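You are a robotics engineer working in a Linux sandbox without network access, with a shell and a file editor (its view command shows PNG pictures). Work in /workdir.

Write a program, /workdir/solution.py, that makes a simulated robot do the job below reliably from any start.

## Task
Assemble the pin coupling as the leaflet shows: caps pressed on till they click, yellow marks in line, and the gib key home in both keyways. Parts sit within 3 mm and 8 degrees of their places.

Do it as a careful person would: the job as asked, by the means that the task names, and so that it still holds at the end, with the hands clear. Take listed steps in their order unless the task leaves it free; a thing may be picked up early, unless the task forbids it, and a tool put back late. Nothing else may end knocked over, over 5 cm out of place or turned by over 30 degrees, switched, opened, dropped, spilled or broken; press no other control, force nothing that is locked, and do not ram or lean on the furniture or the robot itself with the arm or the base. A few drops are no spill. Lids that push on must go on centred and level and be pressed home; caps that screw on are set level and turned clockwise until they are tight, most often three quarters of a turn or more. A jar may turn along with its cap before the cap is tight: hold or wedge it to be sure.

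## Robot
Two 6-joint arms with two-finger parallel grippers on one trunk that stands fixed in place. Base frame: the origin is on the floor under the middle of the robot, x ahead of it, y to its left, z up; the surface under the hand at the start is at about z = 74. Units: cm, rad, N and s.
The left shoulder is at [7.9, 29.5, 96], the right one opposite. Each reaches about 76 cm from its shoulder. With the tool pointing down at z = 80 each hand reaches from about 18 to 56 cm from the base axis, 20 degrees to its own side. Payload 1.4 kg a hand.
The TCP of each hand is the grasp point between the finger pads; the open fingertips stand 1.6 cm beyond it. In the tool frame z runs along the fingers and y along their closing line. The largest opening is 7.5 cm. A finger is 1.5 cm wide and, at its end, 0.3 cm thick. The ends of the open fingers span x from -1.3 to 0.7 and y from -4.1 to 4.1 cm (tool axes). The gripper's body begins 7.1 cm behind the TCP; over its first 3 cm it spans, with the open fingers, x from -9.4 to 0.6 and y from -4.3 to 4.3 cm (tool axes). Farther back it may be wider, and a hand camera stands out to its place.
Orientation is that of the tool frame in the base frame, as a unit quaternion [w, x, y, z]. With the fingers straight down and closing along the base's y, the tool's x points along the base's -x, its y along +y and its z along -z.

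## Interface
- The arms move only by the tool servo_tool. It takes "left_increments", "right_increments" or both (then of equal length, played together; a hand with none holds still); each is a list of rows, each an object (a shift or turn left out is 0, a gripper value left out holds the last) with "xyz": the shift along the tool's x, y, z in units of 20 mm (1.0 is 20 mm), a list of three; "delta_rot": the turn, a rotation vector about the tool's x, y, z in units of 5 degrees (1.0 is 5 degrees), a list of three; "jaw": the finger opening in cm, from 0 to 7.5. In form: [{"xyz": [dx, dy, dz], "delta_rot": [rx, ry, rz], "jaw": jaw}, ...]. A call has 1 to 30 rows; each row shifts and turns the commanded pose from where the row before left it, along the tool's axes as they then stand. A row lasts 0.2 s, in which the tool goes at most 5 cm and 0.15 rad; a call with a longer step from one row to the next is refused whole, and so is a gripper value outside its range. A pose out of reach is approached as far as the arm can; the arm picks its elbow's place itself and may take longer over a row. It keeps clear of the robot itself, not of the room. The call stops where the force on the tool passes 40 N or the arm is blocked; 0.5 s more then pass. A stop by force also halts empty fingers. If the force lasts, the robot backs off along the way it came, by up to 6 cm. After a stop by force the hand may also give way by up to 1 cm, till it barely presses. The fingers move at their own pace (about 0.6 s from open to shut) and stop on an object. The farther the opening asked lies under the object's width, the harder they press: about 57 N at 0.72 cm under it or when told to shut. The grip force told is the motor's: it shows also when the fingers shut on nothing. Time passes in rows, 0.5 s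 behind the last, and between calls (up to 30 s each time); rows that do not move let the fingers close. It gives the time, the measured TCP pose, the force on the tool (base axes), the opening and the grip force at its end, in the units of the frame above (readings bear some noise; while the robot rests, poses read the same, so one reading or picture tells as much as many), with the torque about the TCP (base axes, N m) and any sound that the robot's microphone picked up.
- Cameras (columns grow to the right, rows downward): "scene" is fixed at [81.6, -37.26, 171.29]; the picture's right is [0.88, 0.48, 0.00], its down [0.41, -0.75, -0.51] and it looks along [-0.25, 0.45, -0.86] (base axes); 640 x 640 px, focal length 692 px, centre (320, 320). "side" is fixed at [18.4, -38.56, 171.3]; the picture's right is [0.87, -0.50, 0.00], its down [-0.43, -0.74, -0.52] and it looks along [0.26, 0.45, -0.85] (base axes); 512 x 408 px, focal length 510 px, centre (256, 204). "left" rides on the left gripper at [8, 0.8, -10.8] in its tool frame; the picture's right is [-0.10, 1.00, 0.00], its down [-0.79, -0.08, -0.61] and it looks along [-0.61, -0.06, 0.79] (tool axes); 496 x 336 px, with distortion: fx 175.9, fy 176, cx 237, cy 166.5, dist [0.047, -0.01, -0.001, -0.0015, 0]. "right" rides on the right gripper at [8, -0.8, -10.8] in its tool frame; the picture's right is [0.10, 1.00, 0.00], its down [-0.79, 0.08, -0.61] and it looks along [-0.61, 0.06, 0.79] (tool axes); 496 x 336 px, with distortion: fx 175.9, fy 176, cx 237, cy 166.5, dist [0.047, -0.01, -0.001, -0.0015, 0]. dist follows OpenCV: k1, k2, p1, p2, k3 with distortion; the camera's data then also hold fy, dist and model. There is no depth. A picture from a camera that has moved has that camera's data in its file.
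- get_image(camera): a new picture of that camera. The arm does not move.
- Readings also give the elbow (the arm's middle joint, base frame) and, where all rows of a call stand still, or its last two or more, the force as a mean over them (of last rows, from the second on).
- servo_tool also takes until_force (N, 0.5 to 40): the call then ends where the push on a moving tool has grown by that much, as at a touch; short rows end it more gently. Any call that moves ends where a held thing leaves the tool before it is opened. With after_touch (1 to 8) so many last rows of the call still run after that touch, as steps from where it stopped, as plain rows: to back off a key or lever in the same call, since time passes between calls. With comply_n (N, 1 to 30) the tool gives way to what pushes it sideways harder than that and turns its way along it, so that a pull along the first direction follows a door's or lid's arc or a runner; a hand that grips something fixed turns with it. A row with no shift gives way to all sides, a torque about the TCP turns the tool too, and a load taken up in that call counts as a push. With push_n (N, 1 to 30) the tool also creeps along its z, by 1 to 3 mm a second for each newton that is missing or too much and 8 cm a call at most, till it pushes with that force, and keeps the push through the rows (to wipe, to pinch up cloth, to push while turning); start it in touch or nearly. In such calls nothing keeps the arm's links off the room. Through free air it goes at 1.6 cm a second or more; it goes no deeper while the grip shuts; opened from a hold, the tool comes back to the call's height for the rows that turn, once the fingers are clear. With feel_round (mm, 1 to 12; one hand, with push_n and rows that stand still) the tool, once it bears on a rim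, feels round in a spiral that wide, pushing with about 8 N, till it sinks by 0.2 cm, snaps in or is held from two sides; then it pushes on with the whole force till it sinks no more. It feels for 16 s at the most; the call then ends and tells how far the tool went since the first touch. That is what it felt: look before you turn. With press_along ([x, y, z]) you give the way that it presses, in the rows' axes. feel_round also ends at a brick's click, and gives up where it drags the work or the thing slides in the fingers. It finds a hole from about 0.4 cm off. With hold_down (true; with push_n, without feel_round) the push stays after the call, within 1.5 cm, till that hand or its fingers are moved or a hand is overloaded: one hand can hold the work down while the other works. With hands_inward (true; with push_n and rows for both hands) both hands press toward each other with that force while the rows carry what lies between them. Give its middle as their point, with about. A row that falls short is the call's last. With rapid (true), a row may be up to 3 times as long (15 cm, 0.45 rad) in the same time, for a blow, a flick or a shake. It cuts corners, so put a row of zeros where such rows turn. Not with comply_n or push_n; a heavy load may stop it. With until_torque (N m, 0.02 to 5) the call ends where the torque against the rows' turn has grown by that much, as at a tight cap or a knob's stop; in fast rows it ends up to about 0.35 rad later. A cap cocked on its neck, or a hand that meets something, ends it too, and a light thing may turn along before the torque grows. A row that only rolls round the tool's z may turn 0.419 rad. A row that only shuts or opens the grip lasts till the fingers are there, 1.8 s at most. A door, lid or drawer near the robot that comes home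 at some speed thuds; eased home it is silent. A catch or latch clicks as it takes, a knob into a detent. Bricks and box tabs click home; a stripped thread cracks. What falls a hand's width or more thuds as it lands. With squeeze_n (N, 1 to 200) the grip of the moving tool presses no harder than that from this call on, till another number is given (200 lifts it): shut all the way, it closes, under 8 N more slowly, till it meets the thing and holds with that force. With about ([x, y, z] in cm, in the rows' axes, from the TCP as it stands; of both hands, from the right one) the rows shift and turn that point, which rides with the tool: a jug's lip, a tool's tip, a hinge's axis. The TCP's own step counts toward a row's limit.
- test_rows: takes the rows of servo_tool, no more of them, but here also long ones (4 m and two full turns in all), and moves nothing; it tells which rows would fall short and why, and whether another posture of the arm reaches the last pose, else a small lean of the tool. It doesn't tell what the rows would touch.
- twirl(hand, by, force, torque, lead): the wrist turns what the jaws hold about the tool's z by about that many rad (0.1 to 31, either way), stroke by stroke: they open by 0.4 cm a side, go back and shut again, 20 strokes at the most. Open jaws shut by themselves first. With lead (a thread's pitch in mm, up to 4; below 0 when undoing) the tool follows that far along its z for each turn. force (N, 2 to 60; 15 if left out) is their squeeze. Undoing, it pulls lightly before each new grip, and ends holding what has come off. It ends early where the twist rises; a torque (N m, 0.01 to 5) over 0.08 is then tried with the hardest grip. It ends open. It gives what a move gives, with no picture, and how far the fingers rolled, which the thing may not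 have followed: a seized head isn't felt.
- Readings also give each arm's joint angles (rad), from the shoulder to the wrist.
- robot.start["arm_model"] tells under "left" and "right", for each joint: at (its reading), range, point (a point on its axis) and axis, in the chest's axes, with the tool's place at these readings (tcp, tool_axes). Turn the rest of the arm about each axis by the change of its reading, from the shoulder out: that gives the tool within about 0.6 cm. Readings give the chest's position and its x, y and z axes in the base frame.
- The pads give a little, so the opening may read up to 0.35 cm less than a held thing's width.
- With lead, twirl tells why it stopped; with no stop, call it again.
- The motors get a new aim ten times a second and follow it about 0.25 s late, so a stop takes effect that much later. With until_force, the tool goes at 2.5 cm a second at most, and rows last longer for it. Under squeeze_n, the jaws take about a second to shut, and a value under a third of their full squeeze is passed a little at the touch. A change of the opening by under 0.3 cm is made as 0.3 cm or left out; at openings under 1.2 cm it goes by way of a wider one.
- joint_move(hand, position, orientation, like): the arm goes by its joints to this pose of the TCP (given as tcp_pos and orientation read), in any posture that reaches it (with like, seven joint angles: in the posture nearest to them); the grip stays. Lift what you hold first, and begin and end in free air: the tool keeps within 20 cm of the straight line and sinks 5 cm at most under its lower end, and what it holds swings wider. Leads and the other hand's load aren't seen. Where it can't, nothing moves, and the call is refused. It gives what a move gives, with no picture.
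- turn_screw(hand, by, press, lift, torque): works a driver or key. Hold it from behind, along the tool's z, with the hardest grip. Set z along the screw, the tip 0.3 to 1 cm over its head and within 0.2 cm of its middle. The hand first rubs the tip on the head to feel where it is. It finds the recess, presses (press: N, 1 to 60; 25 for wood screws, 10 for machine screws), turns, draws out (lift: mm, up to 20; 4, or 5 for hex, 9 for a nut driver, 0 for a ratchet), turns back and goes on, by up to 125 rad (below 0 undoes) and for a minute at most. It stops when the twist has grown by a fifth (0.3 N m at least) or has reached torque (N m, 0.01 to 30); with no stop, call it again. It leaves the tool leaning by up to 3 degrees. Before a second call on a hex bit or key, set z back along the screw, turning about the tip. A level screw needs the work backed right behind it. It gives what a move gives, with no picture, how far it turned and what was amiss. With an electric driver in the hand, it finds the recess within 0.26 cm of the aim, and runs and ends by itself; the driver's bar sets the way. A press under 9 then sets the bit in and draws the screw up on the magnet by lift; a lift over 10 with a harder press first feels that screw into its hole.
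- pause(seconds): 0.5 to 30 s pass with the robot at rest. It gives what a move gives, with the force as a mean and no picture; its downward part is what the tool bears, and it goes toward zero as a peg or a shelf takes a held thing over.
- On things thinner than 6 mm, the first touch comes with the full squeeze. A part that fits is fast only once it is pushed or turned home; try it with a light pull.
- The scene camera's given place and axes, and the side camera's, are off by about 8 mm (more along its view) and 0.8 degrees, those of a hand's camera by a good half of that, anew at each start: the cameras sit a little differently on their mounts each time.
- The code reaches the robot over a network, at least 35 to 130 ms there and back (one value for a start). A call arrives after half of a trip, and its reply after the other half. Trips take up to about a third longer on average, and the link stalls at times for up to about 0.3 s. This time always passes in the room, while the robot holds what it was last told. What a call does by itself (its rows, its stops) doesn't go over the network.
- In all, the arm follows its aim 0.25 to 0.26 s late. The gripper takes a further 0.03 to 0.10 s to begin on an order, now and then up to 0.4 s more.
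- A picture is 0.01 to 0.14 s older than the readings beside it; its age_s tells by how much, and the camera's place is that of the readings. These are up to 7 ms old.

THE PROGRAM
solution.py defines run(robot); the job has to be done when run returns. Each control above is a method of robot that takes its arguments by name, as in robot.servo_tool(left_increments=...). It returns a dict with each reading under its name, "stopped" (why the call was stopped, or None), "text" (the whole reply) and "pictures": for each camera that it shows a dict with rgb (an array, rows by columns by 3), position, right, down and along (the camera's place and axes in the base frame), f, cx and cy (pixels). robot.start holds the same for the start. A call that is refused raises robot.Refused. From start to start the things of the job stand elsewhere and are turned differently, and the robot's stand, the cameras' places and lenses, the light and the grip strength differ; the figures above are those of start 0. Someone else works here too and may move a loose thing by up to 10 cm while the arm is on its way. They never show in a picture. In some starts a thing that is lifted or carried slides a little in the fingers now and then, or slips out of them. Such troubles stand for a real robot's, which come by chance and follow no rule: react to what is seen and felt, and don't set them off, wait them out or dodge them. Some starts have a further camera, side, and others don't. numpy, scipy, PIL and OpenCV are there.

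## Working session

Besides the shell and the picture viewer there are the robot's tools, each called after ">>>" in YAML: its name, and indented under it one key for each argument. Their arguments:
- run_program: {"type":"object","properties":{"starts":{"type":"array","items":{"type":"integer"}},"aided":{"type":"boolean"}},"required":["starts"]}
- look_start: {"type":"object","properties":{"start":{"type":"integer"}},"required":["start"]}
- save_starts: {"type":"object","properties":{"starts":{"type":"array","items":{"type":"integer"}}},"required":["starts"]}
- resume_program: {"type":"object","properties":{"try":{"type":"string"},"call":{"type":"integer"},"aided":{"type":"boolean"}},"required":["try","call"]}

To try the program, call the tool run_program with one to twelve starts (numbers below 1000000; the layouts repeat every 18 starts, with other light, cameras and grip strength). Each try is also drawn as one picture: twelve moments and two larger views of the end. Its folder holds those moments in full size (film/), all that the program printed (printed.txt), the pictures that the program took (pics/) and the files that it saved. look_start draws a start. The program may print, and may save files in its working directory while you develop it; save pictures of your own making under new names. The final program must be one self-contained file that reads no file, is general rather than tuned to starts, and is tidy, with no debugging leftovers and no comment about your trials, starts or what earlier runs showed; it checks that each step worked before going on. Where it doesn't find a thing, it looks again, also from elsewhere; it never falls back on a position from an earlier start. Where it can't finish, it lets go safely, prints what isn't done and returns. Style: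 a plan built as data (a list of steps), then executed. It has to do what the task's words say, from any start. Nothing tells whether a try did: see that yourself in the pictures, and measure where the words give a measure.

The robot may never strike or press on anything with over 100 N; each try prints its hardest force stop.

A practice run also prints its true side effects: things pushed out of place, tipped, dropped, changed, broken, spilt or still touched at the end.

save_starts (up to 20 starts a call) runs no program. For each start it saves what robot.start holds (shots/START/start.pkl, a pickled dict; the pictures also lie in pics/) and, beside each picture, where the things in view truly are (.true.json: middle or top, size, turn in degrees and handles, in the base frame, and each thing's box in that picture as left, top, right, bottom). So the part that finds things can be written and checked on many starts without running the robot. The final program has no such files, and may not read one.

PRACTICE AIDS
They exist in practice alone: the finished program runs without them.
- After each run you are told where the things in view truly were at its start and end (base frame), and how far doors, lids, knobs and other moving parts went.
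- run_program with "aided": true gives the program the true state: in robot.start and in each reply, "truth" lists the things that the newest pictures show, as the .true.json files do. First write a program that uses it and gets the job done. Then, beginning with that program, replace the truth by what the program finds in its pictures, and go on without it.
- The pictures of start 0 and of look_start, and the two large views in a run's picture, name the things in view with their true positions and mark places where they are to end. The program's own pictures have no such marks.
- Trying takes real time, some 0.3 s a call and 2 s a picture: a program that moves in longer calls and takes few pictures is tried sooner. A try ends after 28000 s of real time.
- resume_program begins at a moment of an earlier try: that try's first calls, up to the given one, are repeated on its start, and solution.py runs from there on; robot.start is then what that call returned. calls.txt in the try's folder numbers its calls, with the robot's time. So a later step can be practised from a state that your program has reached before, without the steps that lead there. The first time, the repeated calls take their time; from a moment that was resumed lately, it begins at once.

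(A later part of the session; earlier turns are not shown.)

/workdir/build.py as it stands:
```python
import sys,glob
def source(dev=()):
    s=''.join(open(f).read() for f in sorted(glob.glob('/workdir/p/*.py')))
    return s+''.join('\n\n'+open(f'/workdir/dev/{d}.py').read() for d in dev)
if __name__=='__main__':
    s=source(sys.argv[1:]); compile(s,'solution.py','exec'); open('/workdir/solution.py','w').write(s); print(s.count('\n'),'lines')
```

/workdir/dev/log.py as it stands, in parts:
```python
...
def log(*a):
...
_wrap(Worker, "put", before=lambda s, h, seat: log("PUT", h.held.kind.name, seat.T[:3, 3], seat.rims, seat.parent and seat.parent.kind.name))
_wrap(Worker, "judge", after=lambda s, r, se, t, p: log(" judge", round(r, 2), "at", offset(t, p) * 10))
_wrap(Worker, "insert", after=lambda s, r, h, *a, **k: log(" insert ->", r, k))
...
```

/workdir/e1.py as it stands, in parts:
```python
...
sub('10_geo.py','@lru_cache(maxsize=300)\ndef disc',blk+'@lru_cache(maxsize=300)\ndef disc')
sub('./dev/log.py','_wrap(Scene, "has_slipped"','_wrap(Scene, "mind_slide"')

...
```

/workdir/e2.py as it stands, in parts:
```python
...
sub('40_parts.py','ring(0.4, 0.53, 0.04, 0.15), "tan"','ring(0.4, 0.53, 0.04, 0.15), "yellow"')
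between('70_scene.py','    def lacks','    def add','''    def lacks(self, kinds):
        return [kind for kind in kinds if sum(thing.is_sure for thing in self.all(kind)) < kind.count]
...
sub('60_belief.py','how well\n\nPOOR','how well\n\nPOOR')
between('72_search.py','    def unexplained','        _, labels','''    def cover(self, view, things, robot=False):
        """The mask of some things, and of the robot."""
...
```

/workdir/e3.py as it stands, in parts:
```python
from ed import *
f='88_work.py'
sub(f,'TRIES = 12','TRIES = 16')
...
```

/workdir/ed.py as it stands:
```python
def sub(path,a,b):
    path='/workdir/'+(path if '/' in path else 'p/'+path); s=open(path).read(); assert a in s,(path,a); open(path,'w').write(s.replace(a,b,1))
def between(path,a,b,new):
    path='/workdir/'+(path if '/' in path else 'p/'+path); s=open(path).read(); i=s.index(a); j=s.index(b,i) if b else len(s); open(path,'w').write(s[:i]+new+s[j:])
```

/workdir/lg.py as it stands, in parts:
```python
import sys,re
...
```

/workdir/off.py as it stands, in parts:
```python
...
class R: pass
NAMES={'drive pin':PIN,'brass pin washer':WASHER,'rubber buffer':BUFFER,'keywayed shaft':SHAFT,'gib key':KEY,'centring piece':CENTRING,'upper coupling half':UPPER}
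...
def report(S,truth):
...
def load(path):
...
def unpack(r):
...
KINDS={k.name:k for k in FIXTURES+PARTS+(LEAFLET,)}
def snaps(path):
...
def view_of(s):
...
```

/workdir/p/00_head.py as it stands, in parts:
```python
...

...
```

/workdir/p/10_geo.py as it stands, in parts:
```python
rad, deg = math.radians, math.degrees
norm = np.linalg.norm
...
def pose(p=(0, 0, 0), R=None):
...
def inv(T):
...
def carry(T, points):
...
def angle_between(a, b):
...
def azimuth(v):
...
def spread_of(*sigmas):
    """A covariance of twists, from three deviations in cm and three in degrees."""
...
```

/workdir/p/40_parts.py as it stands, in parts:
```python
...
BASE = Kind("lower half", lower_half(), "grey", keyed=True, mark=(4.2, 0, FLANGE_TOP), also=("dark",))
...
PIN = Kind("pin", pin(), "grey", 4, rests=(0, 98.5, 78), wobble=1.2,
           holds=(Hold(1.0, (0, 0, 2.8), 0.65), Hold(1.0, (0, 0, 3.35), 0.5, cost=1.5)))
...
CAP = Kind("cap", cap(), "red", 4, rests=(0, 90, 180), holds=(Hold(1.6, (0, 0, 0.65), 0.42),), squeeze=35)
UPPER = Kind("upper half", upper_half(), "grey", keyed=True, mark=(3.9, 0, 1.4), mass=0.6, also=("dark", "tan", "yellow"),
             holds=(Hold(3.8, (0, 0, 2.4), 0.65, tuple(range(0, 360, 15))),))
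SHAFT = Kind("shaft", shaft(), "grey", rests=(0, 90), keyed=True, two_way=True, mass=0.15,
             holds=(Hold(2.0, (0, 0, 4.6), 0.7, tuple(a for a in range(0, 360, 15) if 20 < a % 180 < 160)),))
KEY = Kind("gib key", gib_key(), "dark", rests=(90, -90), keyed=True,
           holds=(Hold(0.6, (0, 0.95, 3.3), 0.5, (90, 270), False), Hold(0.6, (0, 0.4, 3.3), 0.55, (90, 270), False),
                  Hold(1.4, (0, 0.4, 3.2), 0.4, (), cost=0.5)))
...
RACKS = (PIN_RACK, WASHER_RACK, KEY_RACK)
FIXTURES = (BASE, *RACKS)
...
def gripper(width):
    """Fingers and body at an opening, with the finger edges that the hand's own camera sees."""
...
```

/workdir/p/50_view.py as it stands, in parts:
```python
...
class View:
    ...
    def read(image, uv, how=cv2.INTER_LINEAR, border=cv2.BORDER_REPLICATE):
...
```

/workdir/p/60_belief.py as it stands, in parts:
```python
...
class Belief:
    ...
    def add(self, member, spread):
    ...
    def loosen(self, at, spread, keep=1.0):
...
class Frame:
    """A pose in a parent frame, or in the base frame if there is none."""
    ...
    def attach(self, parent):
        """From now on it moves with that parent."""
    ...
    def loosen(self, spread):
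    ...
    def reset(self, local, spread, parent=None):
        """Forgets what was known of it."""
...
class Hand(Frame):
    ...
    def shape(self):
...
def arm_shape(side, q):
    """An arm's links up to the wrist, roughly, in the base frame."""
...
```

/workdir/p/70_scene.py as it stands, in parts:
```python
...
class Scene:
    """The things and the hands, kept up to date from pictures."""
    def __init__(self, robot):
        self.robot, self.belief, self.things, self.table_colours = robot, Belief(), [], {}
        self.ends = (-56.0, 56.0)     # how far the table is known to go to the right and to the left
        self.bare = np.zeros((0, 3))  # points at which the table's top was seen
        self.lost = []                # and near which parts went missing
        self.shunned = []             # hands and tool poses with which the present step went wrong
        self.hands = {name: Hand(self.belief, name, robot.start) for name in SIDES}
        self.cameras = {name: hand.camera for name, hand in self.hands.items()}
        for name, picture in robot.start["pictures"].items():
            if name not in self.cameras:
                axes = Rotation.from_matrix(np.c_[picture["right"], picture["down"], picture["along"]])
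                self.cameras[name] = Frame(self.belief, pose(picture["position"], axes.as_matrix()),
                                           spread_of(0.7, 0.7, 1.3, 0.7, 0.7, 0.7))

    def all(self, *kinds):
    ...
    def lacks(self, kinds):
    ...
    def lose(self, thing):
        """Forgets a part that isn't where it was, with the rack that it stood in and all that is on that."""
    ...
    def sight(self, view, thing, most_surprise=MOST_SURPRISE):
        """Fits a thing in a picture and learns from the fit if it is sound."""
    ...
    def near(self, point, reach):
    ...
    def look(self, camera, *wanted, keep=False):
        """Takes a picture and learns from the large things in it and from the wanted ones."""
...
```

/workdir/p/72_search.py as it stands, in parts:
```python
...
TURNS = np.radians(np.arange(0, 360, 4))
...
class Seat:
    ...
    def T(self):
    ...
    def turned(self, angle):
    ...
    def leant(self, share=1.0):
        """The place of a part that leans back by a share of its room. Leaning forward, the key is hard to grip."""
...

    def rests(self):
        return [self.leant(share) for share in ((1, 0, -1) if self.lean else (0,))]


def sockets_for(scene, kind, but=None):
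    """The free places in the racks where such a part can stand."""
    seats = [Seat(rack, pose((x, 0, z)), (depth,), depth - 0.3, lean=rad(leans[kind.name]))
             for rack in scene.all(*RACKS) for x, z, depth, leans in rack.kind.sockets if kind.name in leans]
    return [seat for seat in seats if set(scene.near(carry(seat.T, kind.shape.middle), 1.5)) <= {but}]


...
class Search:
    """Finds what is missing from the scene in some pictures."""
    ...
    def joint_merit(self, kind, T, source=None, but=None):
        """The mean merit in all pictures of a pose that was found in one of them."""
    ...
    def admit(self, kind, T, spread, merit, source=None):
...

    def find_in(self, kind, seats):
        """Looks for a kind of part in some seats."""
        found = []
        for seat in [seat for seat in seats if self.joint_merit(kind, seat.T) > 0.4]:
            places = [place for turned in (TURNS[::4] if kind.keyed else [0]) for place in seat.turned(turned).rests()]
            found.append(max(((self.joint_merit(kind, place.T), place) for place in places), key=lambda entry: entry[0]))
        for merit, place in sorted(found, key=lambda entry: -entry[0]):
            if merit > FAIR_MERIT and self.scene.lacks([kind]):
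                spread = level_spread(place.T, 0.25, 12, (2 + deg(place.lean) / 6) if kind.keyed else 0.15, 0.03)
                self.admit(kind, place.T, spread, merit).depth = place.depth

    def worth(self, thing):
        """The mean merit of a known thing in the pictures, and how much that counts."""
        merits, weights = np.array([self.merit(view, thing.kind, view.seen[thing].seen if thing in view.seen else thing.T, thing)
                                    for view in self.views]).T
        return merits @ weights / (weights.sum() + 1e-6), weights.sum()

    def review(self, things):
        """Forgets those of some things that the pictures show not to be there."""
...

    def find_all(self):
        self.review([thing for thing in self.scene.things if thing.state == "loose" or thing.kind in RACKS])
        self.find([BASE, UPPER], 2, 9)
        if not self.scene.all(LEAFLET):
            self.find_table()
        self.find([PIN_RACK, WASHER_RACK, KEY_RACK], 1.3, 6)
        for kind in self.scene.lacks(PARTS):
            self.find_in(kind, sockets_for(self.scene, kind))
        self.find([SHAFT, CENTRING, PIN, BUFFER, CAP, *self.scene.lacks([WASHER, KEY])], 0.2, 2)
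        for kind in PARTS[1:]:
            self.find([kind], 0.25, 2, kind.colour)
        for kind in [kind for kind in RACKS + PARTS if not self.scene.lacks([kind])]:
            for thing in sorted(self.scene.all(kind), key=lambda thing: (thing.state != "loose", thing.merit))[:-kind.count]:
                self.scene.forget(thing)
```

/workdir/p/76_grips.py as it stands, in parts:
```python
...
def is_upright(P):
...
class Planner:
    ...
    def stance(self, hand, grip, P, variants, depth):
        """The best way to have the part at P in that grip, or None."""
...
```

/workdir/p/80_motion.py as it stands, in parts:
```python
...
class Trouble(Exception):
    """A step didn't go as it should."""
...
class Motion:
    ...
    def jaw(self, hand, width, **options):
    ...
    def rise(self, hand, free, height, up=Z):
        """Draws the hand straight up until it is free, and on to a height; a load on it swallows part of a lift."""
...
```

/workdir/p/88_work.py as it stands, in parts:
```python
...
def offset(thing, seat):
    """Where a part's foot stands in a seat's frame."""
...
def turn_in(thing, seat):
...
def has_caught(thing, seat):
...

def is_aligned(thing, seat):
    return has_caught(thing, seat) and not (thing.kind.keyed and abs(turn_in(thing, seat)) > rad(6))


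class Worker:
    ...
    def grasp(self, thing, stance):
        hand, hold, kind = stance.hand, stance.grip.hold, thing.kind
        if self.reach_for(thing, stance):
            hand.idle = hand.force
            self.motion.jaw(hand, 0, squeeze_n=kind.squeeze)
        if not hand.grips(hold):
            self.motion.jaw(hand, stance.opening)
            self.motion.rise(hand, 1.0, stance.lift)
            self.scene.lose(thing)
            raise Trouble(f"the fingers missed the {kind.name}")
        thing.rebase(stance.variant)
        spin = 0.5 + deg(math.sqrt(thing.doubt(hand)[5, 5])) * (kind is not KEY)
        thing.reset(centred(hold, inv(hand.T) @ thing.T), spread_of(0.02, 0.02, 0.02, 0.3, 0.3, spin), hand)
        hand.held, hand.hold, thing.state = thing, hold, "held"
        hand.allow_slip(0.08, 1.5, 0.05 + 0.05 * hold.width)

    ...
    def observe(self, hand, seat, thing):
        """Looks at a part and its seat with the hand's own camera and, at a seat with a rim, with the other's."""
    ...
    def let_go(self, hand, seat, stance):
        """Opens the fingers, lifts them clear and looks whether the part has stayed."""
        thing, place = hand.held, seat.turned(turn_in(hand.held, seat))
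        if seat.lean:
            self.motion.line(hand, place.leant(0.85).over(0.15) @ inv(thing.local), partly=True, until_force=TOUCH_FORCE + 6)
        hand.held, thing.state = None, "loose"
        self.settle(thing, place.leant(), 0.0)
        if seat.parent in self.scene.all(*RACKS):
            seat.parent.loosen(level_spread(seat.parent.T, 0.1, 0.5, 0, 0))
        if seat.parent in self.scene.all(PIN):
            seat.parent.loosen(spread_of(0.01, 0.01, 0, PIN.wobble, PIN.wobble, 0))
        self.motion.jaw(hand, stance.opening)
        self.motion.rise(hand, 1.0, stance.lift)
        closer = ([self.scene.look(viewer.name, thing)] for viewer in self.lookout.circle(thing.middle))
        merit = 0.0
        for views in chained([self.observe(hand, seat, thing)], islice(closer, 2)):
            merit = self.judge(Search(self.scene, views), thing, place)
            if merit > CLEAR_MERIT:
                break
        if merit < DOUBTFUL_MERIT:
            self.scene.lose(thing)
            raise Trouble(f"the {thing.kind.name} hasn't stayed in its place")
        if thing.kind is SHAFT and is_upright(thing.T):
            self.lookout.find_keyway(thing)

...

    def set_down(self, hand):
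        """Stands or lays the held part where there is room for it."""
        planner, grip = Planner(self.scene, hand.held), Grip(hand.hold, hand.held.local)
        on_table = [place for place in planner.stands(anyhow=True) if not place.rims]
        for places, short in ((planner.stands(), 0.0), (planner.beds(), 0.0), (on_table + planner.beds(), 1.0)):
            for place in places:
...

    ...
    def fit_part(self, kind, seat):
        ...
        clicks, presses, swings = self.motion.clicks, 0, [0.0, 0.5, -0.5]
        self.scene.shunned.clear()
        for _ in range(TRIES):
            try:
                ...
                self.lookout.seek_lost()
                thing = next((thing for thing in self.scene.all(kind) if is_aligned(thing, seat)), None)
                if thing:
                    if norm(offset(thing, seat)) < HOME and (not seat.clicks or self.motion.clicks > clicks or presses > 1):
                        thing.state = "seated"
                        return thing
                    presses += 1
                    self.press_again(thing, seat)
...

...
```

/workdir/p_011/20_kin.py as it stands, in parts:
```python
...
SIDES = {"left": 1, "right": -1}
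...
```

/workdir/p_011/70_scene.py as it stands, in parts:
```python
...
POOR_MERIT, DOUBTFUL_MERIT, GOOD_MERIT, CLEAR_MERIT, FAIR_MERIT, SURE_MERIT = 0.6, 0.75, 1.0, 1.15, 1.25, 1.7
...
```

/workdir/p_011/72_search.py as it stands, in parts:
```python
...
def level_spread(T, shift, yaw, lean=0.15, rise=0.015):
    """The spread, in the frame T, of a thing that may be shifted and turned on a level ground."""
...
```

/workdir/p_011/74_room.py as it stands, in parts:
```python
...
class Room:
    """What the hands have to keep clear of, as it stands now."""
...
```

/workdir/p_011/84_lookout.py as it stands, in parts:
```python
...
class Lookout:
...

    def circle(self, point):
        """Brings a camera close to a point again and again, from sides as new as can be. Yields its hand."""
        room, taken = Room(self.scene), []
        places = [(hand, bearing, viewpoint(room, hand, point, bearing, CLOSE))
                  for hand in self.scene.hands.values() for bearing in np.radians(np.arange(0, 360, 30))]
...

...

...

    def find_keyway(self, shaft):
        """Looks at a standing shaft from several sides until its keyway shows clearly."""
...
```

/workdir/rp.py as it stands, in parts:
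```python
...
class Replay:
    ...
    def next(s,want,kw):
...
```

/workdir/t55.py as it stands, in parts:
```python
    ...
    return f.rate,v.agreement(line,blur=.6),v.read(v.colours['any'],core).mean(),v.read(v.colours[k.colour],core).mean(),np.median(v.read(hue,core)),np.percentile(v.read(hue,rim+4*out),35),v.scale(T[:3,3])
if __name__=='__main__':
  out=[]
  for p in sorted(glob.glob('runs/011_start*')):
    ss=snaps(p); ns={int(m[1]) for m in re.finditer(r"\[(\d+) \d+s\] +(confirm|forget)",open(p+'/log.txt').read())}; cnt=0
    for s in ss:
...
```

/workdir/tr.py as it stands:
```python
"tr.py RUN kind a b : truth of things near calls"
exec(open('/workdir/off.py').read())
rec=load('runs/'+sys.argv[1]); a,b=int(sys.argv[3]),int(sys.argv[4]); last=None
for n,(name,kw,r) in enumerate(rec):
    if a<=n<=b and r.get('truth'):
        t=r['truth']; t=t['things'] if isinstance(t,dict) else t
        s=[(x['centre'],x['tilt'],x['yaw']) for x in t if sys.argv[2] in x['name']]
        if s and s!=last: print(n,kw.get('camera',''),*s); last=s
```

```bash
cd /workdir; python3 lg.py runs/011_start69 470 618 | cut -c1-150 | grep -v -E "confirm|watch" | head -70
```

```text
[471 PUT buffer [53.35 -5.3 79.84] (2.3,) pin
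[474 obs off [-1.32 2.5 40.] lean 0.6 low:0.76/2 buf:0.65/1 | low:0.70/0 buf:0.74/4
[477 SLIP buffer
[477 obs off [1.67 0.26 30.82] lean 1.5 low:0.78/1 buf:0.67/1 | low:0.71/1 buf:0.69/1
[478 STOP {uf: 8.0} row 15 (right hand): force F [0.2 1.1 -1.3]
[479 SLIP buffer own
[480 obs off [5.38 0.82 -0.37] lean 1.2 low:0.81/3 | low:0.68/1
[480 insert -> False {'feel': False}
[484 obs off [0.45 -1.54 33.85] lean 1.1 low:0.75/1 buf:0.68/3 | low:0.69/2 buf:0.65/6
[487 obs off [-0.28 -0.13 32.16] lean 0.8 low:0.77/1 buf:0.64/2 | low:0.70/0 buf:0.61/3
[490 obs off [1.35 0.72 27.89] lean 0.7 low:0.78/1 buf:0.62/1 | low:0.70/1 buf:0.49/1
[491 STOP {uf: 8.0} row 14 (right hand): force F [0.9 -0.8 1.]
[493 obs off [7.97 3.79 -2.62] lean 2.9 low:0.81/3 buf:0.46/0 | low:0.69/0
[494 STOP {'push_n': 12.0, 'feel_round': 3} None F [-0.9 -0.3 13.5]{'the right tool went since the first touch': [0.02, 0.06, -0.02]}
[497 obs off [8.88 5.69 -2.74] lean 6.8 low:0.75/2 buf:0.49/2 | low:0.68/1
[497 insert -> False {'feel': True}
[502 obs off [0.86 1.71 39.26] lean 0.3 low:0.77/1 buf:0.61/4 | low:0.70/1 buf:0.74/1
[505 obs off [0.77 0.62 28.94] lean 0.2 low:0.77/1 buf:0.62/2 | low:0.69/1 buf:0.56/1
[508 obs off [0.98 -0.06 27.06] lean 0.4 low:0.77/2 buf:0.63/2 | low:0.69/1 buf:0.63/1
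[509 STOP {uf: 8.0} row 14 (right hand): force F [2.8 1.7 0.5]
[511 obs off [5.7 1.72 -2.22] lean 0.8 low:0.81/2 buf:0.35/1 | low:0.67/1
[512 STOP {'push_n': 12.0, 'feel_round': 3} None F [0.5 0.1 11.]{'the right tool went since the first touch': [0.0, 0.04, -0.06]}
[515 obs off [6.89 1.76 -2.76] lean 4.0 low:0.77/1 buf:0.51/1 | low:0.67/1
[515 insert -> False {'feel': True}
[520 obs off [-1.43 0.82 39.74] lean 0.4 low:0.78/2 buf:0.60/1 | low:0.69/1 buf:0.79/2
[523 obs off [1.58 -0.11 32.97] lean 0.4 low:0.78/0 buf:0.62/1 | low:0.69/1 buf:0.71/1
[526 obs off [1.76 -0.01 29.92] lean 0.4 low:0.78/1 buf:0.61/1 | low:0.69/1 buf:0.55/2
[527 STOP {uf: 8.0} row 15 (right hand): force F [-3.2 -2.3 -1.2]
[529 obs off [2.09 1.49 -0.78] lean 1.8 low:0.80/1 buf:0.30/1 | low:0.68/1
[529 insert -> True {'feel': True}
[530 STOP {'push_n': 20, } None F [-4.9 -1.8 17.7]
[533 obs off [13.57 5.78 -2.9] lean 4.2 low:0.75/2 buf:0.65/1 | low:0.66/1
[538 obs off [0. 0. 0.] lean 0.0 low:0.69/5 | low:0.65/1
[538 judge 0.61 at [0. 0. 0.]
[540 judge 1.06 at [-0.07 0.19 1.2]
[543 judge 0.09 at [-0.07 0.19 1.2]
[543 forget buffer [53.37 -5.18 79.97]
[543 TROUBLE the buffer hasn't stayed in its place
[551 SEARCHED [('lower ', [51, -3], 1.7), ('upper ', [52, -31], 1.8), ('leafle', [72, -12], 1.7), ('key ra', [65, 22], 1.9), ('washer', [47, 28], 2.0)
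[551 PICK buffer [35.89 1.15 74.01] right tilt 33 head 45 open 3.6 cost 0.5
[560 picked w 1.74 F 35.7 grip err mm/deg [-0.93 -0. 0.15 -0. -0.38 0.39]
[562 PUT buffer [53.37 -5.22 79.84] (2.3,) pin
[566 obs off [-0.99 0.8 41.52] lean 0.8 low:0.73/1 buf:0.66/1 | low:0.70/2 buf:0.59/4
[569 obs off [1.96 2.49 33.28] lean 1.1 low:0.72/1 buf:0.62/1 | low:0.71/1 buf:0.49/5
[572 obs off [2.02 2.6 28.7] lean 1.3 low:0.73/1 buf:0.60/1 | low:0.71/0 buf:0.61/1
[573 STOP {uf: 8.0} row 15 (right hand): force F [-3.9 -1. -1.2]
[575 obs off [3.93 3.2 -1.98] lean 0.6 low:0.80/2 buf:0.38/0 | low:0.69/1
[575 insert -> False {'feel': False}
[579 obs off [-0.17 0.6 34.47] lean 0.7 low:0.66/3 buf:0.60/1 | low:0.70/1 buf:0.42/2
[582 obs off [0.78 1.23 32.36] lean 0.9 low:0.67/2 buf:0.60/1 | low:0.69/0 buf:0.51/4
[584 SLIP buffer own
[585 obs off [2.47 1.66 28.41] lean 0.3 low:0.66/1 buf:0.68/3 | low:0.71/1 buf:0.62/7
[586 STOP {uf: 8.0} row 14 (right hand): force F [0.6 -0.4 0.5]
[587 SLIP buffer own
[588 obs off [-3.05 0.96 3.58] lean 16.4 low:0.74/2 buf:0.57/8 | low:0.68/0
[589 STOP {'push_n': 12.0, 'feel_round': 3} None F [1.4 1. 6.9]{'the right tool went since the first touch': [-0.18, -0.15, -0.44]}
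[592 obs off [-3.81 0.46 -1.61] lean 12.5 low:0.72/2 buf:0.65/1 | low:0.70/2
[592 insert -> True {'feel': True}
[593 STOP {'push_n': 20, } None F [-0.3 1.5 20.2]
[596 obs off [-5.91 -0.19 -0.97] lean 13.1 low:0.75/1 buf:0.60/2 | low:0.70/2
[601 obs off [-0.03 0.12 -4.98] lean 0.0 low:0.71/4 buf:0.73/16 | low:0.69/2 buf:0.23/4
[601 judge 1.64 at [0.51 0.35 -4.94]
[601 AGAIN buffer [0.58 0.2 -4.94]
[601 PICK buffer [53.38 -5.19 79.29] right tilt 40 head 12 open 3.1 cost 2.0
[610 picked w 1.72 F 37.7 grip err mm/deg [-1.04 0. -0.37 -0. 0.26 -0.12]
[611 STOP {'push_n': 20, } None F [-10.7 -5.4 21.3]
[614 obs off [2.4 -0.35 -4.59] lean 3.0 low:0.77/1 buf:0.51/5 | low:0.69/2 buf:0.44/2
[618 obs off [-0.15 0.12 -3.85] lean 0.0 low:0.78/3 buf:0.62/13 | low:0.69/1
[618 judge 1.56 at [0.35 0.09 -3.83]
[618 AGAIN buffer [0.36 -0.01 -3.83]
```

```bash
cd /workdir; python3 - <<'E'
exec(open('/workdir/off.py').read())
rec=load('runs/011_start69'); last=None
for n,(name,kw,r) in enumerate(rec[:560]):
    if kw.get('camera') in ('left','right','scene') and r.get('truth'):
        s=sorted((x['name'][:5],round(x['centre'][0]),round(x['centre'][1]),round(x['centre'][2]*2)/2) for x in r['truth'] if ('pin' in x['name'] or 'buffer' in x['name']) and 'rack' not in x['name'] and 'block' not in x['name'] and norm(np.array(x['centre'][:2])-(53.5,-5))<3.5)
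        if s and s!=last: print(n,s); last=s
E
python3 lg.py runs/011_start69 100 470 'STEP|judge|insert|TROUBLE' | cut -c1-70 | tr '\n' ';'
```

```text
142 [('drive', 53, -3, 84.0)]
145 [('drive', 54, -3, 83.0)]
148 [('drive', 53, -4, 81.5)]
151 [('drive', 54, -3, 82.0)]
154 [('drive', 53, -4, 81.5)]
157 [('drive', 53, -3, 82.0)]
161 [('drive', 52, -4, 84.0)]
164 [('drive', 53, -4, 84.0)]
167 [('drive', 53, -4, 83.5)]
170 [('drive', 52, -4, 81.5)]
337 [('brass', 54, -4, 84.5), ('drive', 52, -4, 81.5)]
340 [('brass', 54, -4, 84.0), ('drive', 53, -4, 81.5)]
352 [('brass', 53, -4, 84.0), ('drive', 52, -4, 81.5)]
355 [('brass', 54, -3, 80.0)]
359 [('brass', 54, -3, 79.5)]
473 [('brass', 54, -3, 79.5), ('rubbe', 53, -3, 84.5)]
476 [('brass', 54, -3, 79.5), ('rubbe', 54, -3, 83.5)]
479 [('brass', 54, -3, 79.5), ('rubbe', 54, -3, 80.5)]
483 [('brass', 54, -3, 79.5), ('rubbe', 54, -3, 84.0)]
489 [('brass', 54, -3, 79.5), ('rubbe', 54, -3, 83.5)]
492 [('brass', 55, -3, 79.5), ('rubbe', 54, -3, 80.5)]
501 [('brass', 54, -3, 79.5), ('rubbe', 54, -3, 84.5)]
504 [('brass', 54, -3, 79.5), ('rubbe', 54, -3, 83.5)]
510 [('brass', 54, -3, 79.5), ('rubbe', 54, -3, 80.5)]
519 [('brass', 54, -3, 79.5), ('rubbe', 53, -3, 84.5)]
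522 [('brass', 54, -3, 79.5), ('rubbe', 54, -3, 84.0)]
525 [('brass', 54, -3, 79.5), ('rubbe', 54, -3, 83.5)]
528 [('brass', 54, -3, 79.5), ('rubbe', 54, -3, 80.5)]
532 [('brass', 55, -2, 79.5), ('rubbe', 55, -3, 80.5)]
537 [('brass', 55, -2, 79.5), ('rubbe', 52, -4, 80.5)]
[123 insert -> True {'feel': False};[127 judge 1.43 at [0.18 -0.02 0.11];[127 STEP pin 2;[158 insert -> False {'feel': False};[171 insert -> True {'feel': True};[175 judge 1.3 at [-0.05 0.14 -0.28];[175 STEP pin 3;[177 TROUBLE the pin isn't where it was;[207 insert -> True {'feel': False};[211 judge 1.34 at [0.11 0.03 0.84];[211 STEP pin 4;[226 TROUBLE the fingers missed the pin;[261 insert -> False {'feel': False};[277 insert -> True {'feel': True};[281 judge 1.25 at [-0.04 -0.2 -0.42];[281 STEP washer 1;[310 insert -> False {'feel': False};[320 insert -> True {'feel': True};[324 judge 1.69 at [-0.11 -0.22 0.47];[324 STEP washer 2;[356 insert -> True {'feel': False};[360 judge 1.66 at [0.37 0.44 -1.72];[360 STEP washer 3;[386 insert -> True {'feel': False};[390 judge 1.7 at [0.01 -0.1 0.];[390 STEP washer 4;[421 insert -> True {'feel': False};[425 judge 1.74 at [-0.07 -0.23 1.18];[425 STEP buffer 1;[447 insert -> True {'feel': False};[460 judge 1.8 at [0. 0.05 -0.04];[460 STEP buffer 2;
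```

```bash
cd /workdir; python3 lg.py runs/011_start69 127 176 | cut -c1-150; python3 tr.py 011_start69 "drive pin" 140 176 | cut -c1-75; cat t26.py
```

```text
[127 obs off [0.18 -0.03 0.11] lean 0.5 low:0.76/2 pin:0.49/1 | low:0.81/1 pin:0.36/1
[127 judge 1.43 at [0.18 -0.02 0.11]
[127 STEP pin 2
[127 PICK pin [32.98 10.25 74.01] right tilt 25 head 60 open 2.4 cost 0.3
[130 confirm [32.98 10.34 74.03] rate 0.56 sur 0.4
[132 confirm [32.98 10.31 74.02] rate 0.55 sur 0.5
[137 picked w 0.86 F 50.6 grip err mm/deg [-0.5 -0. 0.86 0. -0.37 -0.41]
[139 PUT pin [53.08 -5.42 77.86] (1.3,) lower half
[141 watch from [-8.33 31.86 10.51] right tilt 25 head -1
[143 obs off [-2.87 3.21 39.3] lean 0.4 low:0.81/1 pin:0.53/0 | low:0.73/2
[146 obs off [1.41 2.6 27.83] lean 0.9 low:0.81/3 pin:0.45/0 | low:0.73/1
[149 obs off [-1.08 -0.53 14.57] lean 0.7 low:0.80/3 pin:0.31/0 | low:0.72/0
[152 obs off [2.19 1.21 19.65] lean 1.1 low:0.80/1 pin:0.40/0 | low:0.72/0
[155 SLIP pin
[155 obs off [13.8 -1.49 4.43] lean 11.8 low:0.82/3 pin:0.30/0 | low:0.73/0 pin:0.38/14
[156 STOP {uf: 8.0} row 5 (right hand): force F [-5.8 -4. 0.2]
[158 SLIP pin
[158 obs off [10.11 1.86 3.89] lean 1.3 low:0.76/3 | low:0.72/3 pin:0.36/3
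[158 insert -> False {'feel': False}
[160 watch from [-7.58 32.61 8.68] right tilt 15 head 28
[162 obs off [-2.06 -3.22 24.68] lean 1.0 low:0.81/5 | low:0.72/3
[165 obs off [1.05 -0.95 20.7] lean 0.6 low:0.80/5 | low:0.72/3
[168 obs off [0.72 -0.19 17.98] lean 0.6 low:0.82/0 | low:0.71/2
[169 STOP {uf: 8.0} row 11 (right hand): force F [-5. -3.9 -1.5]
[171 obs off [-0.38 0.6 -2.29] lean 0.6 low:0.83/1 | low:0.73/2
[171 insert -> True {'feel': True}
[175 obs off [-0.11 0.11 -0.28] lean 1.2 low:0.80/1 pin:0.43/1 | low:0.73/2
[175 judge 1.3 at [-0.05 0.14 -0.28]
[175 STEP pin 3
[175 PICK pin [72.49 35.63 74.] left tilt 51 head 15 open 2.4 cost 1.8
140  ([53.1, -3.0, 84.3], 1, 4.0) ([71.1, 38.1, 76.2], 0, 46.0) ([35.9, 38.
141  ([53.1, -3.1, 84.0], 0, 4.0) ([71.1, 38.1, 76.2], 0, 46.0) ([35.9, 38.
144  ([53.5, -3.2, 82.9], 1, 4.0) ([71.1, 38.1, 76.2], 0, 46.0) ([35.9, 38.
147  ([53.3, -3.5, 81.5], 1, 4.0) ([71.1, 38.1, 76.2], 0, 46.0) ([35.9, 38.
150  ([53.6, -3.3, 82.1], 1, 4.0) ([71.1, 38.1, 76.2], 0, 46.0) ([35.9, 38.
153  ([53.2, -3.5, 81.4], 0, 4.0) ([71.1, 38.1, 76.2], 0, 46.0) ([35.9, 38.
156  ([53.4, -3.2, 82.1], 8, 4.0) ([71.1, 38.1, 76.2], 0, 46.0) ([35.9, 38.
158 left ([53.4, -3.2, 82.2], 8, 4.0) ([71.1, 38.1, 76.2], 0, 46.0) ([35.9,
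159  ([52.9, -3.5, 85.2], 9, 4.0) ([71.1, 38.1, 76.2], 0, 46.0) ([35.9, 38.
160  ([52.7, -4.0, 84.7], 9, 33.0) ([71.1, 38.1, 76.2], 0, 46.0) ([35.9, 38
161 right ([52.3, -4.2, 84.2], 10, 34.0) ([71.1, 38.1, 76.2], 0, 46.0) ([35
163  ([52.6, -3.9, 83.9], 10, 34.0) ([71.1, 38.1, 76.2], 0, 46.0) ([35.9, 3
166  ([52.6, -3.9, 83.6], 10, 34.0) ([71.1, 38.1, 76.2], 0, 46.0) ([35.9, 3
169  ([52.5, -3.8, 81.6], 10, 34.0) ([71.1, 38.1, 76.2], 0, 46.0) ([35.9, 3
172  ([52.2, -4.0, 81.4], 0, 34.0) ([71.1, 38.1, 76.2], 0, 46.0) ([35.9, 38
exec(open('/workdir/off.py').read())
run,kind,r=sys.argv[1],sys.argv[2],float(sys.argv[3]); N=int(sys.argv[4]); lo,hi=(map(int,sys.argv[5:7]) if len(sys.argv)>6 else (0,1e9))
ss=[(s,t) for s in snaps('runs/'+run) if lo<=s['n']<=hi and s['camera'] in SIDES for t in [t for t in s['things'] if t['kind']==kind and t['wanted']][:1]]
ss=[ss[i] for i in np.unique(np.linspace(0,len(ss)-1,N).astype(int))]
ims=[];tags=[]
for s,t in ss:
    for o in (False,True): ims.append(crop(s,carry(t['T'],KINDS[kind].shape.middle),r,200,outline=o)); tags.append(f"{s['n']} {s['camera'][0]} {t['fit'] and round(t['fit'][1],2)}"*(not o))
sheet(ims,'v/a.png',8,tags)
```

```bash
cd /workdir; python3 t26.py 011_start69 pin 3.6 16 140 176; python3 t48.py 011_start69 139 160 2>&1 | cut -c1-200 | head -30
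```

```text
139 pin tcp-thing [-0.33 -0.56  3.61] thing [32.96 10.1  75.64] 0.46 cmd [ 0.1  1.6 19.9] got [-0.1 -0.7 16.8] bend 76 lee 0.47 None False
142 pin tcp-thing [-0.68  0.    3.61] thing [52.76 -5.12 81.79] 0.53 cmd [0. 0. 0.] got [-0.6 -0.6 -2.7] bend 49 lee 0.20 None False
Traceback (most recent call last):
  File "/workdir/t48.py", line 10, in <module>
    print(s['n'],t['kind'][:4],'tcp-thing',(h['T'][:3,3]-t['T'][:3,3]),'thing',t['T'][:3,3],t['fit'] and round(t['fit'][1],2),'cmd',(h['T'][:3,:3]@cmd).round(1),'got',((np.array(r[s['camera']+'_tcp_po
                                                                                                                                                                                  ~^^^^^^^^^^^^^^^^^^^^^
KeyError: 'left_tcp_pos'
```

View /workdir/v/a.png

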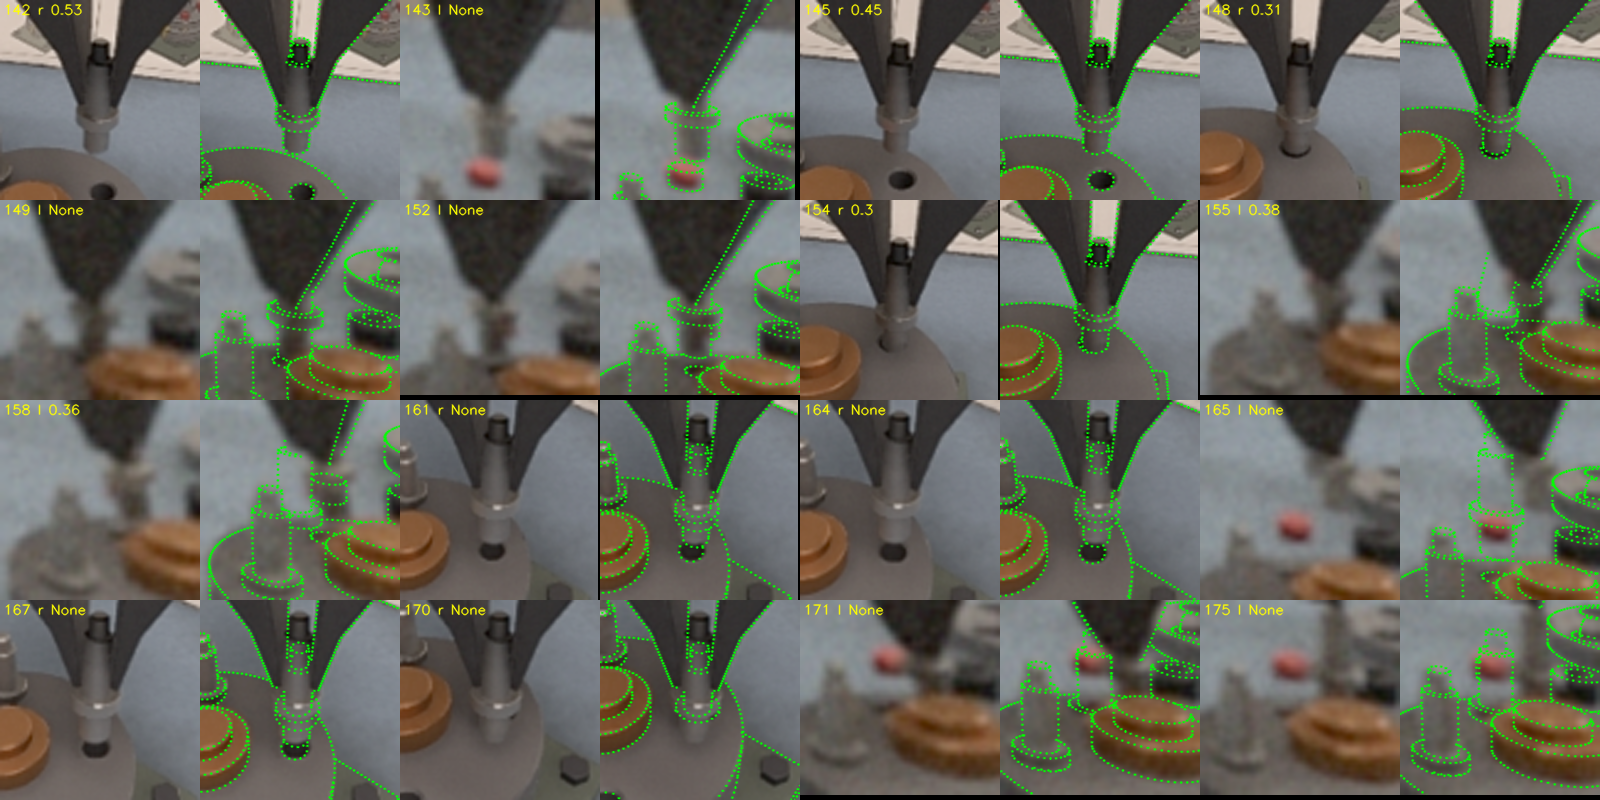

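```bash
cd /workdir; cat > e4.py <<'E'
from ed import *
f='72_search.py'
between(f,'    def rests(self):','\n\ndef sockets_for','''    def leanings(self):
        return [self.leant(share) for share in ((1, 0, -1) if self.lean else (0,))]

    def heights(self):
        """The places of a part that has stuck on its way in."""
        return [replace(self, local=self.local @ pose(height * Z), rims=(max(self.depth - height, 0.0),))
                for height in np.arange(0.4, self.depth + 0.1, 0.2)]
''')
between(f,'    def find_in(','    def worth','''    def best_of(self, kind, places, but=None):
        merits = [self.joint_merit(kind, place.T, but=but) for place in places]
        return max(zip(merits, places), key=lambda entry: entry[0], default=(0.0, None))

    def find_at(self, kind, choices):
        """Looks for parts of a kind, for one in each of some lists of places."""
        for merit, place in sorted((self.best_of(kind, places) for places in choices), key=lambda entry: -entry[0]):
            if merit > FAIR_MERIT and self.scene.lacks([kind]):
                spread = level_spread(place.T, 0.25, 12, (2 + deg(place.lean) / 6) if kind is KEY else 0.15, 0.03)
                self.admit(kind, place.T, spread, merit).depth = place.depth

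    def find_in_racks(self, kind):
        sockets = [socket for socket in sockets_for(self.scene, kind) if self.joint_merit(kind, socket.T) > 0.4]
        turns = TURNS[::4] if kind.keyed else [0]
        self.find_at(kind, [[place for angle in turns for place in socket.turned(angle).leanings()] for socket in sockets])

''')
sub(f,'''    def find_all(self):
        self.review([thing for thing in self.scene.things if thing.state == "loose" or thing.kind in RACKS])
''','''    def find_all(self):
        self.review([thing for thing in self.scene.things if thing.state == "loose" or thing.kind in RACKS])
        for kind, seat in self.scene.begun:
            if self.scene.lacks([kind]) and not set(self.scene.near(carry(seat.T, kind.shape.middle), 2.5)) & set(self.scene.all(kind)):
                self.find_at(kind, [[seat] + seat.heights()])
''')
sub(f,'self.find_in(kind, sockets_for(self.scene, kind))','self.find_in_racks(kind)')
sub('70_scene.py','''        self.hands = {name''','''        self.begun = []               # kinds and seats: where that step may have left a part
        self.hands = {name''')
f='88_work.py'
between(f,'        self.settle(thing, place.leant(), 0.0)','    def set_down','''        self.settle(thing, place.leant())
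        if seat.parent in self.scene.all(*RACKS):
            seat.parent.loosen(level_spread(seat.parent.T, 0.1, 0.5, 0, 0))
        if seat.parent in self.scene.all(PIN):
            seat.parent.loosen(spread_of(0.01, 0.01, 0, PIN.wobble, PIN.wobble, 0))
        self.motion.jaw(hand, stance.opening)
        self.motion.rise(hand, 1.0, stance.lift)
        if not self.has_stayed(hand, thing, place):
            self.scene.lose(thing)
            raise Trouble(f"the {thing.kind.name} hasn't stayed in its place")
        if thing.kind is SHAFT and is_upright(thing.T):
            self.lookout.find_keyway(thing)

    def settle(self, thing, place):
        """Takes a part to be at rest in a place."""
        room = deg(place.lean) / 6
        spread = level_spread(place.T, 0.03 * (1 + room) if place.rims else 0.3, 2 + room, thing.kind.wobble + room, 0.12)
        thing.reset(place.local, spread, place.parent)
        thing.depth = place.depth

    def has_stayed(self, hand, thing, place):
        """Whether a part shows in its place from two sides."""
        own, *others = views = self.observe(hand, place, thing)
        merit = self.judge(views, thing, place)
        if merit > CLEAR_MERIT and all(Search(self.scene, [view]).worth(thing)[0] > GOOD_MERIT for view in others):
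            return True
        for viewer in islice(self.lookout.circle(thing.middle, azimuth(thing.middle - own.eye)), 2):
            merit = self.judge([self.scene.look(viewer.name, thing)], thing, place)
            if merit > CLEAR_MERIT:
                break
        return merit > DOUBTFUL_MERIT

    def judge(self, views, thing, place):
        """How well some pictures bear out a part in its place, or else leaning, higher up or turned; it is taken to be there."""
        search = Search(self.scene, views)
        merit = search.worth(thing)[0]
        others = place.leanings() + place.heights() * (merit < SURE_MERIT)
        others += [place.turned(quarter * math.pi / 2) for quarter in (1, 2, 3) if thing.kind.mark]
        rival, other = search.best_of(thing.kind, others, thing)
        if rival > max(merit + 0.15, CLEAR_MERIT):
            self.settle(thing, other)
            return rival
        return merit

''')
sub(f,'''                thing = next((thing for thing in self.scene.all(kind) if is_aligned(thing, seat)), None)
                if thing:
''','''                thing = next((thing for thing in self.scene.all(kind) if has_caught(thing, seat)), None)
                if thing and not thing.turn_known:
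                    self.lookout.find_keyway(thing)
                if thing and is_aligned(thing, seat):
''')
sub(f,'''def is_aligned(thing, seat):
    return has_caught(thing, seat) and not (thing.kind.keyed and abs(turn_in(thing, seat)) > rad(6))''','''def is_aligned(thing, seat):
    return not thing.kind.keyed or abs(turn_in(thing, seat)) < rad(6)''')
sub(f,'''                        thing.state = "seated"
''','''                        thing.state = "seated"
                        thing.attach(seat.parent)
''')
sub(f,'        self.scene.shunned.clear()\n','        self.scene.shunned, self.scene.begun = [], []\n')
sub(f,'''        hand.idle = hand.force
        for force in (TOUCH''','''        hand.idle = hand.force
        self.scene.begun += [(thing.kind, seat)] * (seat.parent in self.scene.all(BASE, PIN, UPPER))
        for force in (TOUCH''')
sub('84_lookout.py','''    def circle(self, point):
        """Brings a camera close to a point again and again, from sides as new as can be. Yields its hand."""
        room, taken = Room(self.scene), []
''','''    def circle(self, point, *bearings):
        """Brings a camera close to a point again and again, along bearings as new as can be. Yields its hand."""
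        room, taken = Room(self.scene), list(bearings)
''')
sub('./dev/log.py','log(" judge", round(r, 2), "at", offset(t, p) * 10))','log(" judge", round(r, 2), [round(float(Search(s.scene, [v]).worth(t)[0]), 2) for v in se], "at", offset(t, p) * 10, "lean", round(deg(angle_between(t.T[:3, 2], Z)))))')
E
python3 e4.py; python3 build.py; grep -n "chained" p/*.py; sed -n '/def fit_part/,/def stand_down/p' p/88_work.py; head -c 900 t8.py
```

```text
2444 lines
p/00_head.py:10:from itertools import chain as chained, islice, product, takewhile
    def fit_part(self, kind, seat):
        """Brings a part of a kind home in a seat and returns it."""
        clicks, presses, swings = self.motion.clicks, 0, [0.0, 0.5, -0.5]
        self.scene.shunned, self.scene.begun = [], []
        for _ in range(TRIES):
            try:
                self.attempt = None
                self.free_hands()
                self.lookout.seek_lost()
                thing = next((thing for thing in self.scene.all(kind) if has_caught(thing, seat)), None)
                if thing and not thing.turn_known:
                    self.lookout.find_keyway(thing)
                if thing and is_aligned(thing, seat):
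                    if norm(offset(thing, seat)) < HOME and (not seat.clicks or self.motion.clicks > clicks or presses > 1):
                        thing.state = "seated"
                        thing.attach(seat.parent)
                        return thing
                    presses += 1
                    self.press_again(thing, seat)
                    continue
                thing, route = self.choose(kind, seat)
                if thing:
                    self.bring(thing, route)
                elif swings:
                    self.lookout.survey(swings.pop(0))
                else:
                    raise GiveUp(f"no {kind.name} can be found or reached")
            except Trouble as trouble:
                print(trouble)
                self.scene.shunned += [self.attempt] * bool(self.attempt)
        raise GiveUp(f"the {kind.name} could not be put in")

    def stand_down(self):
exec(open('/workdir/off.py').read())
import glob
V='-v' in sys.argv
if V:
    jm=Search.joint_merit
    def j(self,kind,T,src=None):
        m=jm(self,kind,T,src)
        if src: print('   ',kind.name,T[:3,3],'tilt',round(deg(angle_between(T[:3,2],Z))),'view',self.views.index(src),'joint',round(m,2))
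        return m
    Search.joint_merit=j
    ex=Search.explain
    def e(self,view,uv,half,kinds):
        print('spot',self.views.index(view),uv,view.on_plane(uv,75)[0],round(half,2)); ex(self,view,uv,half,kinds)
    Search.explain=e
def survey(st):
    rec=load(glob.glob(f'/workdir/runs/00[78]_start{st}')[0])
    r=R(); r.start=unpack(rec[0][2]); S=Scene(r)
    views=[S.picture(c,r.start['pictures'][c],c in SIDES) for c in ('scene','side','left','right') if c in r.start['pictures']]
    Search(S,views).find([BASE,UPPER],2,9)
    for name,kw,rep in rec[1:]:
        if name=='servo_tool':
 
```

```bash
cd /workdir; python3 - <<'E'
from ed import *
sub('00_head.py','chain as chained, ','')
sub('88_work.py','self.scene.begun += [(thing.kind, seat)] * (seat.parent in self.scene.all(BASE, PIN, UPPER))','if seat.parent in self.scene.all(BASE, PIN, UPPER):\n            self.scene.begun = [(thing.kind, seat)]')
E
cat > t57.py <<'E'
"t57.py RUN[:k] ... : redo the k-th search of a run from its pictures (beliefs of the cameras as in the run), from scratch"
exec(open('/workdir/off.py').read())
import re
def searches(p): return [int(m[1]) for m in re.finditer(r"\[(\d+) \d+s\] SEARCHED",open(p+'/log.txt').read())]
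def rebuild(p,k=0,keep=()):
    ss=snaps(p); n=searches(p)[k]; r=R(); r.start=unpack(load(p)[0][2]); S=Scene(r)
    ss=[s for s in ss if s['n']<=n]; use=[]
    for s in ss[::-1]:
        if s['camera'] in SIDES and (len([u for u in use if u['camera'] in SIDES])>=(10 if k==0 else 2)): break
        use.append(s)
    last=use[0]; views=[]
    b0=[t for t in last['things'] if t['kind']=='lower half']
    for t in last['things']:
        if t['kind'] in('lower half','upper half') or (k and not any(x in t['kind'] for x in keep)):
            x=S.add(KINDS[t['kind']],t['T'],level_spread(t['T'],.1,.5)); x.merit=t['merit']; x.state=t['state']
    for s in sorted(use,key=lambda s:(s['camera'] in SIDES,s['n'])):
        T=s['T']; b=[t for t in s['things'] if t['kind']=='lower half']
        if b and b0: T=b0[0]['T']@inv(b[0]['T'])@T
        v=view_of(s); v.frame=Frame(S.belief,T,spread_of(.2,.2,.2,.4,.4,.4))
        sh=[(gripper(round(h['width'],2)),h['T']) for h in s['hands'].values()]+[(arm_shape(SIDES[n],h['true_q']),pose()) for n,h in s['hands'].items() if n!=s['camera']]
        v.robot=[(a,inv(s['T'])@T) for a,T in sh]; v.snap=s
        for t in S.things:
            if t.kind in FIXTURES+(UPPER,): S.sight(v,t)
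        views.append(v)
    truth=[]
    for s in use:
        for t in s['truth'] or []:
            if (t['name'] in NAMES or 'cap' in t['name']) and not any(o['name']==t['name'] and norm(np.subtract(o['centre'],t['centre']))<.5 for o in truth): truth.append(t)
    return S,views,truth
if __name__=='__main__':
  for a in sys.argv[1:]:
    run,k,*keep=(a+':0' if ':' not in a else a).split(':'); S,views,truth=rebuild('runs/'+run,int(k),keep); t0=time.time()
    Search(S,views).find_all()
    print(a,len(views),round(time.time()-t0),'s',report(S,truth),flush=True)
E
(python3 t57.py 011_start{54,55,57,58,59,60} > v/o1.txt 2>&1 &  python3 t57.py 011_start{61,62,64,66,68,69} > v/o2.txt 2>&1; wait); cat v/o1.txt v/o2.txt | cut -c1-330
```

```text
Traceback (most recent call last):
  File "/workdir/t57.py", line 32, in <module>
    run,k,*keep=(a+':0' if ':' not in a else a).split(':'); S,views,truth=rebuild('runs/'+run,int(k),keep); t0=time.time()
                                                                          ~~~~~~~^^^^^^^^^^^^^^^^^^^^^^^^^
  File "/workdir/t57.py", line 15, in rebuild
    x=S.add(KINDS[t['kind']],t['T'],level_spread(t['T'],.1,.5)); x.merit=t['merit']; x.state=t['state']
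                                                                         ~^^^^^^^^^
KeyError: 'merit'
Traceback (most recent call last):
  File "/workdir/t57.py", line 32, in <module>
    run,k,*keep=(a+':0' if ':' not in a else a).split(':'); S,views,truth=rebuild('runs/'+run,int(k),keep); t0=time.time()
                                                                          ~~~~~~~^^^^^^^^^^^^^^^^^^^^^^^^^
  File "/workdir/t57.py", line 15, in rebuild
    x=S.add(KINDS[t['kind']],t['T'],level_spread(t['T'],.1,.5)); x.merit=t['merit']; x.state=t['state']
                                                                         ~^^^^^^^^^
KeyError: 'merit'
```

```bash
cd /workdir; sed -i "s/x.merit=t\['merit'\]/x.merit=t.get('merit',1.7)/" t57.py; (python3 t57.py 011_start{54,55,57,58,59,60} > v/o1.txt 2>&1 &  python3 t57.py 011_start{61,62,64,66,68,69} > v/o2.txt 2>&1; wait); cat v/o1.txt v/o2.txt | cut -c1-330
```

```text
011_start54 12 9 s worst 0.26 lack {} ['yaw gib key 16'] low []
011_start55 12 29 s worst 0.77 lack {} ['yaw gib key 7'] low [('pin', 1.21), ('pin', 1.01)]
011_start57 12 9 s worst 0.36 lack {} ['yaw gib key 12'] low []
011_start58 12 30 s worst 0.18 lack {'pin': -2} ['miss pin [43.29  7.27 75.  ] tilt 75', 'yaw gib key 9'] low [('gib key', 1.29), ('pin', 1.14), ('pin', 1.09), ('pin', 1.02)]
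011_start59 12 55 s worst 0.18 lack {'pin': -1, 'gib key': 1} ['miss centring piece [27.53  5.74 75.1 ] tilt 0', 'no gib key', 'miss pin [20.43 20.84 76.2 ] tilt 0'] low [('pin', 1.17), ('pin', 1.15), ('centring piece', 1.02), ('pin', 1.02), ('pin', 1.01), ('washer', 1.28)]
011_start60 12 24 s worst 0.18 lack {'pin': -1} ['miss shaft [51.69 45.01 77.1 ] tilt 0', 'yaw gib key -10'] low [('pin', 1.19), ('pin', 1.09)]
011_start61 12 20 s worst 0.44 lack {'gib key': 1} ['miss pin [55.5 27.1 76.2] tilt 0', 'tilt centring piece 30 vs 0', 'no gib key'] low []
011_start62 12 14 s worst 0.36 lack {} ['yaw gib key -17'] low []
011_start64 12 25 s worst 0.21 lack {'washer': 3} ['miss washer [45.98 36.4  76.2 ] tilt 0', 'miss washer [45.71 31.61 76.2 ] tilt 0', 'miss washer [45.44 26.81 76.2 ] tilt 0', 'miss washer [45.17 22.01 76.2 ] tilt 0', 'miss shaft [53.41 31.9  77.1 ] tilt 0'] low [('washer', 1.02)]
011_start66 12 7 s worst 0.41 lack {} ['tilt centring piece 0 vs 43', 'yaw gib key 5'] low []
011_start68 12 9 s worst 0.63 lack {} [] low [('washer', 1.3)]
011_start69 12 51 s worst 0.42 lack {'gib key': 1} ['miss shaft [53.86 35.72 77.1 ] tilt 0', 'no gib key'] low [('washer', 1.3), ('pin', 1.07)]
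```

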